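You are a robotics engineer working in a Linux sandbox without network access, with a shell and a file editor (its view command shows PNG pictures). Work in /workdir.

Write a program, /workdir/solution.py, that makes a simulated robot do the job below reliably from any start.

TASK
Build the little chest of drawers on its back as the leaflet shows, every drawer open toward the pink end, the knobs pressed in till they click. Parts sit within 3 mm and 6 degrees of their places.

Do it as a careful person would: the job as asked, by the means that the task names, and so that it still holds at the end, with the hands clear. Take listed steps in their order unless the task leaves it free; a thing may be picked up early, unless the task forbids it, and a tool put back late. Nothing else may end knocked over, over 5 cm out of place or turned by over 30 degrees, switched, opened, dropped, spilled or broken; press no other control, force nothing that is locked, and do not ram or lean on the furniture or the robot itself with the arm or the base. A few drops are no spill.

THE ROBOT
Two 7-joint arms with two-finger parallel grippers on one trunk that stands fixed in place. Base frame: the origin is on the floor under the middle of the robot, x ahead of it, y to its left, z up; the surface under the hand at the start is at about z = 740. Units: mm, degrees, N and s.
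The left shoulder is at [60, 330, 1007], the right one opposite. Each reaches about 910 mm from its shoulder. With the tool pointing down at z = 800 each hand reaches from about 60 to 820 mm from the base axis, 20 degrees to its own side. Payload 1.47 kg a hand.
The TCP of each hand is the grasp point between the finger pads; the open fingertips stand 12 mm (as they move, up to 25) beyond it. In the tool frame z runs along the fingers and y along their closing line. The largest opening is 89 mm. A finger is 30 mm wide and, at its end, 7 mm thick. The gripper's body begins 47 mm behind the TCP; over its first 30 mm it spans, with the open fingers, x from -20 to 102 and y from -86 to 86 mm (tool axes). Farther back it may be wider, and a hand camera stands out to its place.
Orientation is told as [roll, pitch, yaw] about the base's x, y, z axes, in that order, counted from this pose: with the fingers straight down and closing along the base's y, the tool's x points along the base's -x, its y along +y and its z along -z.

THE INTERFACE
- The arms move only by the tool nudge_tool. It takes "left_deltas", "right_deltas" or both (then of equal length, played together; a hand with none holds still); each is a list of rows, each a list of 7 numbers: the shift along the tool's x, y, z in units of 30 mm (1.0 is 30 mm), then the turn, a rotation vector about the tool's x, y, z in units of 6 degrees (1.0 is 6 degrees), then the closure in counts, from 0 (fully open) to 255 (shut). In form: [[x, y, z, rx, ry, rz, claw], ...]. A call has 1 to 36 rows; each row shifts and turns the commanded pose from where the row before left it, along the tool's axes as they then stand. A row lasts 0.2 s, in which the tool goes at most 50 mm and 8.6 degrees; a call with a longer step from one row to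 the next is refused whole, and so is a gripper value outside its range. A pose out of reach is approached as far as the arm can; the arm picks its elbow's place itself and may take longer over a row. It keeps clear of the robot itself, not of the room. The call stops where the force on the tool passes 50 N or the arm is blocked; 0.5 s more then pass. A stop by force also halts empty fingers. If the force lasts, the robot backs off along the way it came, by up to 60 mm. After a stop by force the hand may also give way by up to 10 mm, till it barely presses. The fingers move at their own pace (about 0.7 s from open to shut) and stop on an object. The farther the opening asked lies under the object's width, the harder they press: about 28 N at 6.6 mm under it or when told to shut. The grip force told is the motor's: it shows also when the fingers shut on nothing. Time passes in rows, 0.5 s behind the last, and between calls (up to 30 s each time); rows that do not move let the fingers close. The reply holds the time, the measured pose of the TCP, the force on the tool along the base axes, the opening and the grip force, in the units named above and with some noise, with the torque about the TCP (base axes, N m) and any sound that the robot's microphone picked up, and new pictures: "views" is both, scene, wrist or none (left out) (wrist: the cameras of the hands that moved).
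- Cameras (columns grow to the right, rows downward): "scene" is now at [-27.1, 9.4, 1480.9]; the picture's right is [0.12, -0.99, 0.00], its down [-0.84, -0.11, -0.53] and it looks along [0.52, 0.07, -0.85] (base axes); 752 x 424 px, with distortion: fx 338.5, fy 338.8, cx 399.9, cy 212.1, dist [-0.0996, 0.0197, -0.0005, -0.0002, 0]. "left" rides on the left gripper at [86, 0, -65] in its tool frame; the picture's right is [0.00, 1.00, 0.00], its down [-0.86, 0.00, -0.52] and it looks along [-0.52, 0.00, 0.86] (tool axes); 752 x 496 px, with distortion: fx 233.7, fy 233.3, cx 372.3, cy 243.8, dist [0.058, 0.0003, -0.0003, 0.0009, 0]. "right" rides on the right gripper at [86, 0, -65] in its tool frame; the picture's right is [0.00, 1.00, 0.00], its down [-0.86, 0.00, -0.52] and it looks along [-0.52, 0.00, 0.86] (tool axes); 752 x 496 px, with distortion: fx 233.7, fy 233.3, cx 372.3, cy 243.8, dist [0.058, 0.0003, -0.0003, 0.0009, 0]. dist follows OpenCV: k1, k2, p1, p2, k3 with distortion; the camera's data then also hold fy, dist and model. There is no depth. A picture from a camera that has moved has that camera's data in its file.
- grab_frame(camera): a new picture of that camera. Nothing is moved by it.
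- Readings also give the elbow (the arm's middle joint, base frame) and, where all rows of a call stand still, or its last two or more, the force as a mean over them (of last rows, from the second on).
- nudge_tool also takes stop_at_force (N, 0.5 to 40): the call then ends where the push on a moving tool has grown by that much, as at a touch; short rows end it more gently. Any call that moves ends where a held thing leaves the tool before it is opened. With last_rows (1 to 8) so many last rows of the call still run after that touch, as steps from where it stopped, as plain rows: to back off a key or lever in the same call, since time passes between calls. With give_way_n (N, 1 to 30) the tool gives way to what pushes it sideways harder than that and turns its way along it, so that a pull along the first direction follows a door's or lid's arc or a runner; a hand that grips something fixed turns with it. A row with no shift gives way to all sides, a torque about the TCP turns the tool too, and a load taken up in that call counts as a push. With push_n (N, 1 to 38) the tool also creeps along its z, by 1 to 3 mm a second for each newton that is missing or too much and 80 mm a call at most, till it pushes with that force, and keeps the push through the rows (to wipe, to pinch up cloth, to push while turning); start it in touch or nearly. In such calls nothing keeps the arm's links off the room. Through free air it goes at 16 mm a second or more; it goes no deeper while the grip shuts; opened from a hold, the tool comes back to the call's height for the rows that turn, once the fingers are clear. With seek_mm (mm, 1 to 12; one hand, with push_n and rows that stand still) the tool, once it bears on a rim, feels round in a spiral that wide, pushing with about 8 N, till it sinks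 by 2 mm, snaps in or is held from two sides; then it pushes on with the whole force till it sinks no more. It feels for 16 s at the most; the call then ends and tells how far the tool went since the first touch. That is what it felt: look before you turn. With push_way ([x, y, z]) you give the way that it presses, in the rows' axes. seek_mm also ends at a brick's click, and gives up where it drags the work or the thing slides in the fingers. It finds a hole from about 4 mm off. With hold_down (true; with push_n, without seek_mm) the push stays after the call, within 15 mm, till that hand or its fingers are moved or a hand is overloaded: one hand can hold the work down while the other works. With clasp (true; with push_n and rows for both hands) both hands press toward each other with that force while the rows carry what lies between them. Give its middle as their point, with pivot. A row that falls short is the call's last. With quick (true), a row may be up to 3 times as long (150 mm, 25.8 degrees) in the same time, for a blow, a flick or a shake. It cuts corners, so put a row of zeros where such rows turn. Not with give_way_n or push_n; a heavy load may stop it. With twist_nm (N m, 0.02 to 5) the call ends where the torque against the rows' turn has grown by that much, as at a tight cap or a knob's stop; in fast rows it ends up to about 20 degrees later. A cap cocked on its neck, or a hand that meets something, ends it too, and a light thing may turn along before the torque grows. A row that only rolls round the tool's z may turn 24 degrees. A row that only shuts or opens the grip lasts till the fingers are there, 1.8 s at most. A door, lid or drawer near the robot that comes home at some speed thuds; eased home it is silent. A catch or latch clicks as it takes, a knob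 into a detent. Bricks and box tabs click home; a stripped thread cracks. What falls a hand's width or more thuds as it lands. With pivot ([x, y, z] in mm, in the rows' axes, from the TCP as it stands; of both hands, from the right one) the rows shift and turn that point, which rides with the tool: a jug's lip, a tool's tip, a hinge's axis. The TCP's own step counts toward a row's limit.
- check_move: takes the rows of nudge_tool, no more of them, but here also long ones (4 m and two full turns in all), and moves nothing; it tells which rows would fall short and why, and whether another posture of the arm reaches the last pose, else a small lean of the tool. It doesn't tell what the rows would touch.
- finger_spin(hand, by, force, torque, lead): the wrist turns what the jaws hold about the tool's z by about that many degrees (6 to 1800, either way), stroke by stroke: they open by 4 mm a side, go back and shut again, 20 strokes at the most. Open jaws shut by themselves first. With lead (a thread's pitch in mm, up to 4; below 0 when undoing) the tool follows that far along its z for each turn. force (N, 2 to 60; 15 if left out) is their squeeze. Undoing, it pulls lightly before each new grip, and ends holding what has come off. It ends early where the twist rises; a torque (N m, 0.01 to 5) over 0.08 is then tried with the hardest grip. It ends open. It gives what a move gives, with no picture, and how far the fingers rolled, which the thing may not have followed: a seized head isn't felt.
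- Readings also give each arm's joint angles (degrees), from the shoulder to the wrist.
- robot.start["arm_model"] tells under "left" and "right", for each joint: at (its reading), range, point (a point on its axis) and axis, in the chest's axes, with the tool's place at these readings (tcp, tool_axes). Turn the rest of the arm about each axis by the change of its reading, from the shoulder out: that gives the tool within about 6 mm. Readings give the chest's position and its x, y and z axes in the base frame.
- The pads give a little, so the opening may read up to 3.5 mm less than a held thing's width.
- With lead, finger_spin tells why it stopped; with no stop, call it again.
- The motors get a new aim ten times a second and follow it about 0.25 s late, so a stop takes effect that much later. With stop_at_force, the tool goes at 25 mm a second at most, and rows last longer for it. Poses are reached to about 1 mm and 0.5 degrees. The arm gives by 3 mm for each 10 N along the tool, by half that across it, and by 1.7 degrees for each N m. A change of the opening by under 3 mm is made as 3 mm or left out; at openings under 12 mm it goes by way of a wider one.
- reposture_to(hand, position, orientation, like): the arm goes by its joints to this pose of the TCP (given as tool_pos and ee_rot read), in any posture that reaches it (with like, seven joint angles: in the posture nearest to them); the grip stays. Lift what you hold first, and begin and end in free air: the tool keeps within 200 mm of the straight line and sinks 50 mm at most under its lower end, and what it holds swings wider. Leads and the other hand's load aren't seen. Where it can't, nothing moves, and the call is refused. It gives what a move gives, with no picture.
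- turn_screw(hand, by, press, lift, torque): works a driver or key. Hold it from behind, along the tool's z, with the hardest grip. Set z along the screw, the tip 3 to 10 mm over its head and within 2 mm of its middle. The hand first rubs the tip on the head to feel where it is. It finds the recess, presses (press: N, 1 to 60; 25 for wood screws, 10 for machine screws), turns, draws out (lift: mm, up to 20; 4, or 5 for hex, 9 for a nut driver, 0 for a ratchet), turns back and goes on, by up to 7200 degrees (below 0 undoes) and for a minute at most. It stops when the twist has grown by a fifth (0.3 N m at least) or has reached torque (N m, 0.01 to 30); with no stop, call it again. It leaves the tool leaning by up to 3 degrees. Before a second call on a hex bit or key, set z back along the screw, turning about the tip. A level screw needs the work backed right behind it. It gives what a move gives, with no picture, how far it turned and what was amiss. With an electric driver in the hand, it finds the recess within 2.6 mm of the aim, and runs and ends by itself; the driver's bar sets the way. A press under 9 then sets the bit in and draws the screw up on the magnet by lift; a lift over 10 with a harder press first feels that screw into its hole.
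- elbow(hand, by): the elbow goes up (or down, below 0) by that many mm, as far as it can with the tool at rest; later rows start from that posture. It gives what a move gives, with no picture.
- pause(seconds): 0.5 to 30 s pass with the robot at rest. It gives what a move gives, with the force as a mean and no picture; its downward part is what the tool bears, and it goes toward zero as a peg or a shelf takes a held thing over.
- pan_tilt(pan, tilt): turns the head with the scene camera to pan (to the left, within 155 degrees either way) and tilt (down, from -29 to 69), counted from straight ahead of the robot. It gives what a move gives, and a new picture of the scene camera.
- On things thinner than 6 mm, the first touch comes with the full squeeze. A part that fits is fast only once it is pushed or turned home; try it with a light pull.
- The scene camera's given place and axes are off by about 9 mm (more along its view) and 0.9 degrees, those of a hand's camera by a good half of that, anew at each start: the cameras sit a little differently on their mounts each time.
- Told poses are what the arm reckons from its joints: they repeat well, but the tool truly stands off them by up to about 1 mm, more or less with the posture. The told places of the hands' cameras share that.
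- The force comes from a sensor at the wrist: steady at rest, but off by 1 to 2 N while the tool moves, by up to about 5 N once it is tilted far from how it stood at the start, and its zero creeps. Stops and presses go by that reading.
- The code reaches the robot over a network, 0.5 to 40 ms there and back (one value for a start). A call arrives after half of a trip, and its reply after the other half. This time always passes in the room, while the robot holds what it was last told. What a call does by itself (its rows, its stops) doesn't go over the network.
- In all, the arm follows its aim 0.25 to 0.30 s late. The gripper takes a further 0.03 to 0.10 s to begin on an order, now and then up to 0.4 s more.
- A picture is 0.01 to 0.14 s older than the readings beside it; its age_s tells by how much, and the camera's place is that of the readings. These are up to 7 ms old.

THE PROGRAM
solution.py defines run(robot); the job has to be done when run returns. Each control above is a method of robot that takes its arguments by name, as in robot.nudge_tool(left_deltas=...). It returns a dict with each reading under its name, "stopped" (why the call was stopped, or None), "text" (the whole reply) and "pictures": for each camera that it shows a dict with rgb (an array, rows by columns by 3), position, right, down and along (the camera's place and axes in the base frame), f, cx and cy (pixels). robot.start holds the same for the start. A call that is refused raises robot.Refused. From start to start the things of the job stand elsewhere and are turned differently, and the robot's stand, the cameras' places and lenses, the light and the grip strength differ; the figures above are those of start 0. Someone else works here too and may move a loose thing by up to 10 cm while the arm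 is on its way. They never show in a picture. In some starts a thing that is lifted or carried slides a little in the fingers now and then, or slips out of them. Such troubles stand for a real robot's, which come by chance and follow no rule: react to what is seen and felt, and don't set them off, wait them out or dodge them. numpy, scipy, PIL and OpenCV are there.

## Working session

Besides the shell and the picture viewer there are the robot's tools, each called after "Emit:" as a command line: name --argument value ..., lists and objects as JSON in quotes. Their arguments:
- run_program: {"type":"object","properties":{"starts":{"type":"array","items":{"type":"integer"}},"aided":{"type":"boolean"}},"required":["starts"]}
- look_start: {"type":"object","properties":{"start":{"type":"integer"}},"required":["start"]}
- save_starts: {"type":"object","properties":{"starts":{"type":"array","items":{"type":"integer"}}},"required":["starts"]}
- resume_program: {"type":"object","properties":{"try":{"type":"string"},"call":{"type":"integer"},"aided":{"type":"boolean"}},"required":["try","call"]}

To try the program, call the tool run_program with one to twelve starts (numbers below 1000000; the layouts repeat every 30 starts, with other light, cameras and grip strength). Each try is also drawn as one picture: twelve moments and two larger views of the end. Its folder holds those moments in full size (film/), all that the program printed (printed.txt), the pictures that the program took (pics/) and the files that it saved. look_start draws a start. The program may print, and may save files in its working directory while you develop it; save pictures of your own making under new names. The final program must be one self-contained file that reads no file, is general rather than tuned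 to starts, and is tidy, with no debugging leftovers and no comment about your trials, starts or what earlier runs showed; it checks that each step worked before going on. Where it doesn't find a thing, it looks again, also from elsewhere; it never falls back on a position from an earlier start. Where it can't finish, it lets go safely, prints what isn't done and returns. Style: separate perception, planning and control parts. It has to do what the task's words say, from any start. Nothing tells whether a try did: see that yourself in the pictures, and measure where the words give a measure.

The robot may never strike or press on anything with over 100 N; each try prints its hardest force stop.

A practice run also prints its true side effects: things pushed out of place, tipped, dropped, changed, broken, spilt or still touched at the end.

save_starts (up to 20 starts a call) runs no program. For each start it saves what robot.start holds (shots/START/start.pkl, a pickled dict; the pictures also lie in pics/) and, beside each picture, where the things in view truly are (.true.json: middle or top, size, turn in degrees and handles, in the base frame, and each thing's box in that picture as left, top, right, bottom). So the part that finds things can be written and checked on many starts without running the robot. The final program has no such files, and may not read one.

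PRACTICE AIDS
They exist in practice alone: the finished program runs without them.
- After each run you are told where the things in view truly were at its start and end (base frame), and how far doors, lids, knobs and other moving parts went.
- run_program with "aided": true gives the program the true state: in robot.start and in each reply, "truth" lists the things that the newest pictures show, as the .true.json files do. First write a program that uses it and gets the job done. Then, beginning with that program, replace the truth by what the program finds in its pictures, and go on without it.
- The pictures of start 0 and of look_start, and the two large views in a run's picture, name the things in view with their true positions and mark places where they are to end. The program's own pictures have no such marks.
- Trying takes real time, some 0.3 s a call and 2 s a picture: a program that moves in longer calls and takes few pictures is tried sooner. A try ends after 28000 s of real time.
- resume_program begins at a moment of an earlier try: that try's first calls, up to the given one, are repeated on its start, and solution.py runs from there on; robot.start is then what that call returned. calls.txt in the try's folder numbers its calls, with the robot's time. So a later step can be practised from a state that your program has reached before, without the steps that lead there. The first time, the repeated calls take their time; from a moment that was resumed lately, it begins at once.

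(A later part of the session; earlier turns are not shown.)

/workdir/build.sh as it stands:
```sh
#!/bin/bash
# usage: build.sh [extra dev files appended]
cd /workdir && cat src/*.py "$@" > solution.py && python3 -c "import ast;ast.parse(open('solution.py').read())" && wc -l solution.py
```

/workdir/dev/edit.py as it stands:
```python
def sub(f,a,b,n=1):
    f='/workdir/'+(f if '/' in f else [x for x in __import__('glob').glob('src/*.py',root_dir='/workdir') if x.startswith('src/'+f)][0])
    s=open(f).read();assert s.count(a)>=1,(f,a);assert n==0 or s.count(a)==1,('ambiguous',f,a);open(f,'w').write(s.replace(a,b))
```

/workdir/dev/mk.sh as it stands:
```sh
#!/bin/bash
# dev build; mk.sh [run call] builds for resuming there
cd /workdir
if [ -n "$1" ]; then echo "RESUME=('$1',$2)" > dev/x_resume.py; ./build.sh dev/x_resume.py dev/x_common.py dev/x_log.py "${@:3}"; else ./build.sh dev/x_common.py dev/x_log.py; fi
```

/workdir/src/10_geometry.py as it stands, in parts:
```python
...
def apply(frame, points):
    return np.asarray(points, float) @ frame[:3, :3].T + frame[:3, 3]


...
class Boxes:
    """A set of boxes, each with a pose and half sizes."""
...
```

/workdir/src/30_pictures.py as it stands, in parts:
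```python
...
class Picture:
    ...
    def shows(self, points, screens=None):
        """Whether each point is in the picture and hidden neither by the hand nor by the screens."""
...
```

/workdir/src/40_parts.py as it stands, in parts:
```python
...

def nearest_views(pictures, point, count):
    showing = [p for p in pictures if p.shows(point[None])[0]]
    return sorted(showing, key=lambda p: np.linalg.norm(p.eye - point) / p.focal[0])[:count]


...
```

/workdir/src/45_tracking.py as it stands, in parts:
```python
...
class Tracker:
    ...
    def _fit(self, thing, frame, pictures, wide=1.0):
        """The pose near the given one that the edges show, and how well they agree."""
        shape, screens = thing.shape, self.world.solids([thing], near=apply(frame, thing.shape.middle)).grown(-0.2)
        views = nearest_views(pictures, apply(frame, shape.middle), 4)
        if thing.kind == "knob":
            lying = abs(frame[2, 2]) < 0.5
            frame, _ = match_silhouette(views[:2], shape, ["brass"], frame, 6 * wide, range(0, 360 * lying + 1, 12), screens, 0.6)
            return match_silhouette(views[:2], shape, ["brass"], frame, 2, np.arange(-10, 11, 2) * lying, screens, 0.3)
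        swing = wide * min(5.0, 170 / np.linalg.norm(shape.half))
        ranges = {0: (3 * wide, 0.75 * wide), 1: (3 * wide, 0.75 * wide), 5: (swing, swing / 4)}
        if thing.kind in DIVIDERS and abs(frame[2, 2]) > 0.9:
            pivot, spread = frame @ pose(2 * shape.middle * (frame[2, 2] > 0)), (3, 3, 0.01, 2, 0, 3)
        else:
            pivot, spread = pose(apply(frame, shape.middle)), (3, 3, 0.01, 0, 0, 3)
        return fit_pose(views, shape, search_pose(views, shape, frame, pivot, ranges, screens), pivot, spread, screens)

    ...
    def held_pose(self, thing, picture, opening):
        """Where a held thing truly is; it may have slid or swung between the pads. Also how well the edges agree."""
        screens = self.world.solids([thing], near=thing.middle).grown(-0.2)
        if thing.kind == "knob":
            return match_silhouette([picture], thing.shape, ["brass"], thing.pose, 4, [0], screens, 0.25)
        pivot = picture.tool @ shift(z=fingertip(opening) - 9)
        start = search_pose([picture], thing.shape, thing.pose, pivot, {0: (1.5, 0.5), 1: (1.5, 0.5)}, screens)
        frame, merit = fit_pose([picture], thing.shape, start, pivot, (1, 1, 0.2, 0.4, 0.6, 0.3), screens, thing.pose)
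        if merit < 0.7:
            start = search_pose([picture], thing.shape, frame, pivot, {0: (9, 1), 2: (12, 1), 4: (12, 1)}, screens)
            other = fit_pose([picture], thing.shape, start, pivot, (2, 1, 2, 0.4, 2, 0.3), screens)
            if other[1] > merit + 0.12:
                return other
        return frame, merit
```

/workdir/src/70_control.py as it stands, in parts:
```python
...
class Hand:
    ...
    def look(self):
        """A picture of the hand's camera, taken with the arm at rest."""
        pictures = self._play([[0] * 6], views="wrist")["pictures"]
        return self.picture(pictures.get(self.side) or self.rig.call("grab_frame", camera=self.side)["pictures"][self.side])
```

```bash
cd /workdir && grep -A38 -m1 "PLAN knob" runs/015_start7/dev.txt | cut -c1-170; echo; grep -B8 -A12 -m1 "PLAN knob" runs/015_start6/dev.txt | cut -c1-170;  echo; grep -B1 -A10 -m1 "PLAN knob" runs/015_start8/dev.txt | cut -c1-170
```

```text
 355  554s cpu  78 p90  PLAN knob [515.62 -53.04 747.  ] right g0 c1.1 place [29.5  0. ] 180
 357  576s cpu  78 p90    at right [498. -51. 828.] q[  30.   17.    4.  121.  -10.   36. -130.]
 359  578s cpu  78 p91  follow knob True m0.77 d0.7/0.0 terr [1.22 0.26 0.  ] 3.0
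 361  581s cpu  78 p92  follow knob True m0.67 d0.3/0.0 terr [0.92 0.26 0.  ] 3.0
 363  583s cpu  78 p92    guard 4 free err[-0.79  0.19 -0.44 -0.03 -0.2   0.  ] F[ 0.2 -0.2  0.6]
 364  584s cpu  78 p92    shut 13.9
 371  597s cpu  78 p92    at right [370. 235. 872.] q[  33.   45.   48.  119. -138.   85.  139.]
 372  598s cpu  78 p93  held knob m0.51 d[-0.08  0.24 -0.66  0.    0.   -0.  ] terr [ 0.86 -0.59  1.07] 89.9
 372  598s cpu  78 p93  follow sleeve True m0.93 d1.5/0.0 terr [ 2.31  0.93 -0.06] -0.1
 374  600s cpu  78 p94  held knob m0.00 d[ 0.19 -3.73  1.46 -0.    0.   -0.  ] terr [0.12 3.06 1.1 ] 90.0
 374  600s cpu  79 p94  follow sleeve True m0.94 d0.1/0.1 terr [ 2.41  0.9  -0.06] -0.2
 376  603s cpu  79 p94    guard 3 stop err[-0.64  0.08  7.36 -0.24 -0.    0.15] F[-1.4 -0.4  1.4]
 377  606s cpu  79 p94  HEARD ['snap']
 377  606s cpu  79 p94  STOP nudge_tool stopped in row 3 (right hand): it sank and bears again, or is held from two sides; the commanded pose is now the measured one
 377  606s cpu  79 p94    press 15 {'seek_mm': 3} d[ 0.4  0.5 -7.3] F[-1.5 -0.2  2.2]
 381  610s cpu  79 p95  follow sleeve True m0.76 d1.0/0.1 terr [ 2.16  0.62 -0.06] -0.2
 381  610s cpu  79 p95  STATE 381
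 381  610s cpu  88 p95  PLAN knob [493.38 145.32 747.  ] left g0 c1.1 place [ 29.5 -43. ] -105
 385  629s cpu  88 p95    at left [481. 133. 828.] q[  22.   10.    5.  131.  -12.   38. -100.]
 387  631s cpu  89 p96  follow knob True m0.85 d0.9/2.0 terr [-16.92 -46.08   0.  ] 8.0
 389  633s cpu  89 p97  follow knob True m0.83 d0.3/0.0 terr [-16.92 -46.38   0.  ] 8.0
 391  636s cpu  89 p97    guard 4 free err[-0.2   0.03 -0.24  0.08  0.21  0.02] F[0.2 0.7 0.5]
 392  637s cpu  89 p97    shut 13.9
 399  649s cpu  89 p97    at left [412. 185. 872.] q[ 76.  52. -36.  96. -23. 106. 140.]
 400  650s cpu  89 p98  held knob m0.00 d[-0.38 -4.61 -3.25 -0.    0.    0.  ] terr [ 16.31 -43.75  46.03] 111.7
 400  650s cpu  89 p98  follow sleeve False m0.00 d0.0/0.0 terr [ 2.16  0.62 -0.06] -0.2
 400  650s cpu  89 p98  FAILED the chest is not where it was
 401  651s cpu  89 p98    shut 13.9
 406  657s cpu  89 p99  seek sleeve False [364.16 231.62 772.94] up[0. 0. 1.] terr [ 2.16  0.62 -0.06] -0.2
 409  662s cpu  89 p100 seek sleeve False [364.16 231.62 772.94] up[0. 0. 1.] terr [ 2.16  0.62 -0.06] -0.2
 413  668s cpu  90 p102 seek sleeve False [364.16 231.62 772.94] up[0. 0. 1.] terr [ 2.16  0.62 -0.06] -0.2
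 415  672s cpu  92 p103 seek sleeve False [364.16 231.62 772.94] up[0. 0. 1.] terr [ 2.16  0.62 -0.06] -0.2
 417  677s cpu  93 p104 seek sleeve False [364.16 231.62 772.94] up[0. 0. 1.] terr [ 2.16  0.62 -0.06] -0.2
 419  680s cpu  94 p105 seek sleeve False [364.16 231.62 772.94] up[0. 0. 1.] terr [ 2.16  0.62 -0.06] -0.2
 421  684s cpu  95 p106 seek sleeve False [364.16 231.62 772.94] up[0. 0. 1.] terr [ 2.16  0.62 -0.06] -0.2
 426  694s cpu  96 p107 seek sleeve False [364.16 231.62 772.94] up[0. 0. 1.] terr [ 2.16  0.62 -0.06] -0.2
 428  698s cpu  98 p108 seek sleeve False [364.16 231.62 772.94] up[0. 0. 1.] terr [ 2.16  0.62 -0.06] -0.2
 430  703s cpu  99 p109 seek sleeve False [364.16 231.62 772.94] up[0. 0. 1.] terr [ 2.16  0.62 -0.06] -0.2
 432  708s cpu 100 p110 seek sleeve False [364.16 231.62 772.94] up[0. 0. 1.] terr [ 2.16  0.62 -0.06] -0.2

 310  528s cpu  61 p70    press 2 {'rows': 6} d[-0.2  0.1  0.6] F[0.3 0.2 1.9]
 338  567s cpu  63 p80  follow knob True m0.75 d0.3/0.0 terr [0.12 1.62 0.  ] 1.0
 338  567s cpu  63 p80  follow knob True m0.80 d0.7/0.0 terr [61.   35.76  0.  ] 134.0
 338  567s cpu  63 p80  follow knob True m0.76 d0.5/2.0 terr [0.46 0.08 0.  ] 2.0
 338  567s cpu  63 p80  follow knob True m0.75 d0.3/4.0 terr [0.32 0.66 0.  ] 2.0
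 338  567s cpu  63 p80  follow knob True m0.80 d0.4/4.0 terr [0.22 0.16 0.  ] 1.0
 338  567s cpu  63 p80  follow knob True m0.73 d0.5/2.0 terr [-0.12  1.02  0.  ] 0.0
 338  567s cpu  66 p80  STATE 338
 338  567s cpu  78 p80  PLAN knob [634.12 170.62 747.  ] left g0 c0.4 place [29.5 43. ] 180
 341  589s cpu  78 p80    at left [632. 153. 828.] q[ 18.  34.   1.  92.  -9.  55. -72.]
 343  591s cpu  78 p81  follow knob True m0.81 d0.3/2.0 terr [-0.18  1.92  0.  ] 3.0
 345  594s cpu  78 p82  follow knob True m0.79 d0.2/8.0 terr [0.72 1.62 0.  ] 5.0
 347  596s cpu  78 p82    guard 4 free err[ 0.04 -0.17 -0.74  0.14  0.17  0.02] F[ 0.2 -0.2  0. ]
 348  597s cpu  78 p82    shut 14.0
 354  608s cpu  78 p82    at left [458.  99. 872.] q[ 71.  54. -23.  83. -36. 108. 139.]
 355  609s cpu  78 p83  held knob m0.47 d[-0.04 -0.22 -0.28  0.    0.   -0.  ] terr [-0.18  0.27 -0.79] 89.9
 355  609s cpu  78 p83  follow sleeve False m0.00 d0.0/0.0 terr [-0.72 -0.8   0.01] 0.0
 355  609s cpu  78 p83  FAILED the chest is not where it was
 356  610s cpu  78 p83    shut 14.0
 361  616s cpu  78 p84  seek sleeve False [499.28  85.2  773.01] up[0. 0. 1.] terr [-0.72 -0.8   0.01] 0.0
 364  621s cpu  79 p85  seek sleeve False [499.28  85.2  773.01] up[0. 0. 1.] terr [-0.72 -0.8   0.01] 0.0

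 319  515s cpu  50 p75  STATE 319
 319  515s cpu  58 p75  PLAN knob [ 662.52 -274.38  747.  ] right g0 c2.4 place [ 29.5 -43. ] 180
 320  528s cpu  58 p75    at right [ 679. -268.  828.] q[  6.  43.   0.  76.  -2.  67. -14.]
 322  531s cpu  58 p76  follow knob True m0.78 d0.3/0.0 terr [-0.18 -0.38  0.  ] 1.0
 324  533s cpu  58 p77  follow knob True m0.66 d0.0/0.0 terr [-0.18 -0.38  0.  ] 1.0
 326  535s cpu  58 p77    guard 4 free err[ 0.55  0.07 -0.34  0.19  0.07  0.18] F[0.5 0.2 0.1]
 327  537s cpu  58 p77    shut 14.0
 331  543s cpu  58 p77    at right [699. 147. 872.] q[  24.   67.   -2.   57.  100.   67. -124.]
 332  544s cpu  58 p78  held knob m0.54 d[ 0.03  0.99  0.27  0.    0.   -0.  ] terr [ 1.   -0.52 -1.  ] 90.1
 332  544s cpu  58 p78  follow sleeve False m0.00 d0.0/0.0 terr [-0.7   0.13 -0.06] 0.3
 332  544s cpu  58 p78  FAILED the chest is not where it was
 333  545s cpu  58 p78    shut 14.0
```

```bash
cd /workdir && python3 dev/pv.py 015_start7 93,94,95,98 1 && cp v/a.png v/b.png && python3 dev/pv.py 015_start7 93,94 5 290,200,450,330
```

```text
(no output)
```

View /workdir/v/b.png

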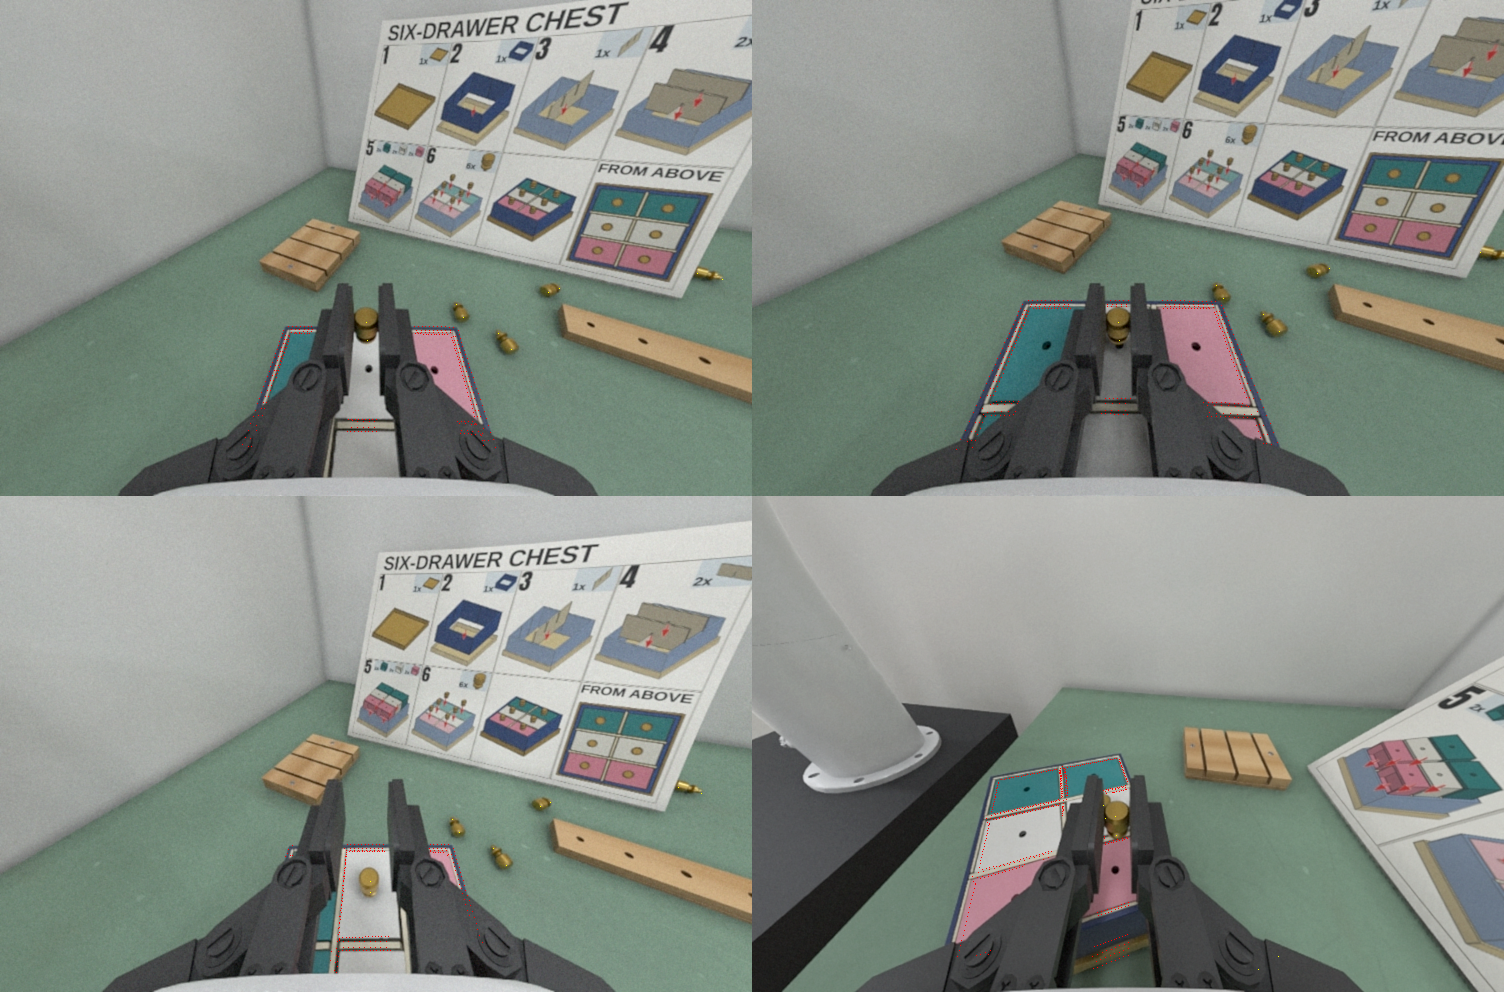

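```bash
cd /workdir && python3 - <<'E'
exec(open('/workdir/dev/edit.py').read())
sub('40','''def nearest_views(pictures, point, count):
    showing = [p for p in pictures if p.shows(point[None])[0]]
''','''def nearest_views(pictures, point, count, radius=0.0):
    """The sharpest pictures among those that show the point, or a place that far beside it."""
    places = point + radius * np.array([(x, y, 0) for x in (-1, 0, 1) for y in (-1, 0, 1)])
    showing = [p for p in pictures if p.shows(places).any()]
''')
sub('45','views = nearest_views(pictures, apply(frame, shape.middle), 4)','views = nearest_views(pictures, apply(frame, shape.middle), 4, 0.7 * shape.half[1])')
sub('45','''thing.pose, 4, [0], screens, 0.25)''','''thing.pose, 6, [0], Boxes(), 0.25)''')
E
grep STATE runs/015_start6/dev.txt | tail -3; grep STATE runs/015_start7/dev.txt | tail -3; dev/mk.sh 015_start7 381
```

```text
 256  439s cpu  57 p60  STATE 256
 282  480s cpu  59 p65  STATE 282
 338  567s cpu  66 p80  STATE 338
 305  475s cpu  59 p76  STATE 305
 355  554s cpu  65 p90  STATE 355
 381  610s cpu  79 p95  STATE 381
2263 solution.py
```

Emit:
resume_program --try "015_start7" --call 381 --aided true

```text
start 7: the program ran to its end; ended at 938 s after 174 calls; force stops 0; side effects: none; picture: runs/016_start7/film.png
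truly, at the start (base frame, mm): gold chest back middle [359.0, 232.0, 748.0], turned -155.0 degrees; blue chest sleeve middle [356.0, 448.0, 770.0], turned -75.0 degrees; two-slot divider middle [489.0, 400.0, 776.0], turned -90.0 degrees; one-slot divider middle [526.0, 400.0, 776.0], turned -90.0 degrees; one-slot divider middle [562.0, 400.0, 776.0], turned -90.0 degrees; pink little drawer middle [291.0, 54.0, 770.0], turned -137.0 degrees; pink little drawer middle [421.0, 80.0, 770.0], turned -64.0 degrees; white little drawer middle [301.0, -32.0, 770.0], turned -80.0 degrees; white little drawer middle [456.0, -15.0, 770.0], turned 121.0 degrees; teal little drawer middle [417.0, -166.0, 770.0], turned -19.0 degrees; teal little drawer middle [462.0, -98.0, 770.0], turned 179.0 degrees; drawer knob middle [589.0, 100.0, 747.0], turned -43.0 degrees; drawer knob middle [693.0, -57.0, 747.0], turned -100.0 degrees; drawer knob middle [389.0, -70.0, 747.0], turned 6.0 degrees; drawer knob middle [515.0, -53.0, 747.0], turned -5.0 degrees; drawer knob middle [510.0, 192.0, 747.0], turned 33.0 degrees
truly, at the end (base frame, mm): gold chest back middle [361.0, 229.0, 748.0], turned -155.0 degrees; blue chest sleeve middle [360.0, 229.0, 773.0], turned -155.0 degrees; two-slot divider middle [360.0, 229.0, 773.0], turned -65.0 degrees; one-slot divider middle [352.0, 248.0, 773.0], turned -155.0 degrees; one-slot divider middle [370.0, 210.0, 773.0], turned -155.0 degrees; pink little drawer middle [405.0, 202.0, 773.0], turned 25.0 degrees; pink little drawer middle [353.0, 177.0, 773.0], turned 25.0 degrees; white little drawer middle [335.0, 216.0, 773.0], turned 25.0 degrees; white little drawer middle [388.0, 242.0, 773.0], turned 25.0 degrees; teal little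 drawer middle [368.0, 281.0, 773.0], turned 25.0 degrees; teal little drawer middle [316.0, 255.0, 773.0], turned 25.0 degrees; drawer knob middle [589.0, 100.0, 747.0], turned -43.0 degrees; drawer knob middle [693.0, -57.0, 747.0], turned -100.0 degrees; drawer knob middle [405.0, 202.0, 808.0], turned -79.0 degrees; drawer knob middle [388.0, 242.0, 808.0], turned -155.0 degrees; drawer knob middle [368.0, 281.0, 808.0], turned -155.0 degrees
the knob is not where it was
the knob is not where it was
the knob is not where it was
the knob is not where it was
Not done: the knob is not where it was
```

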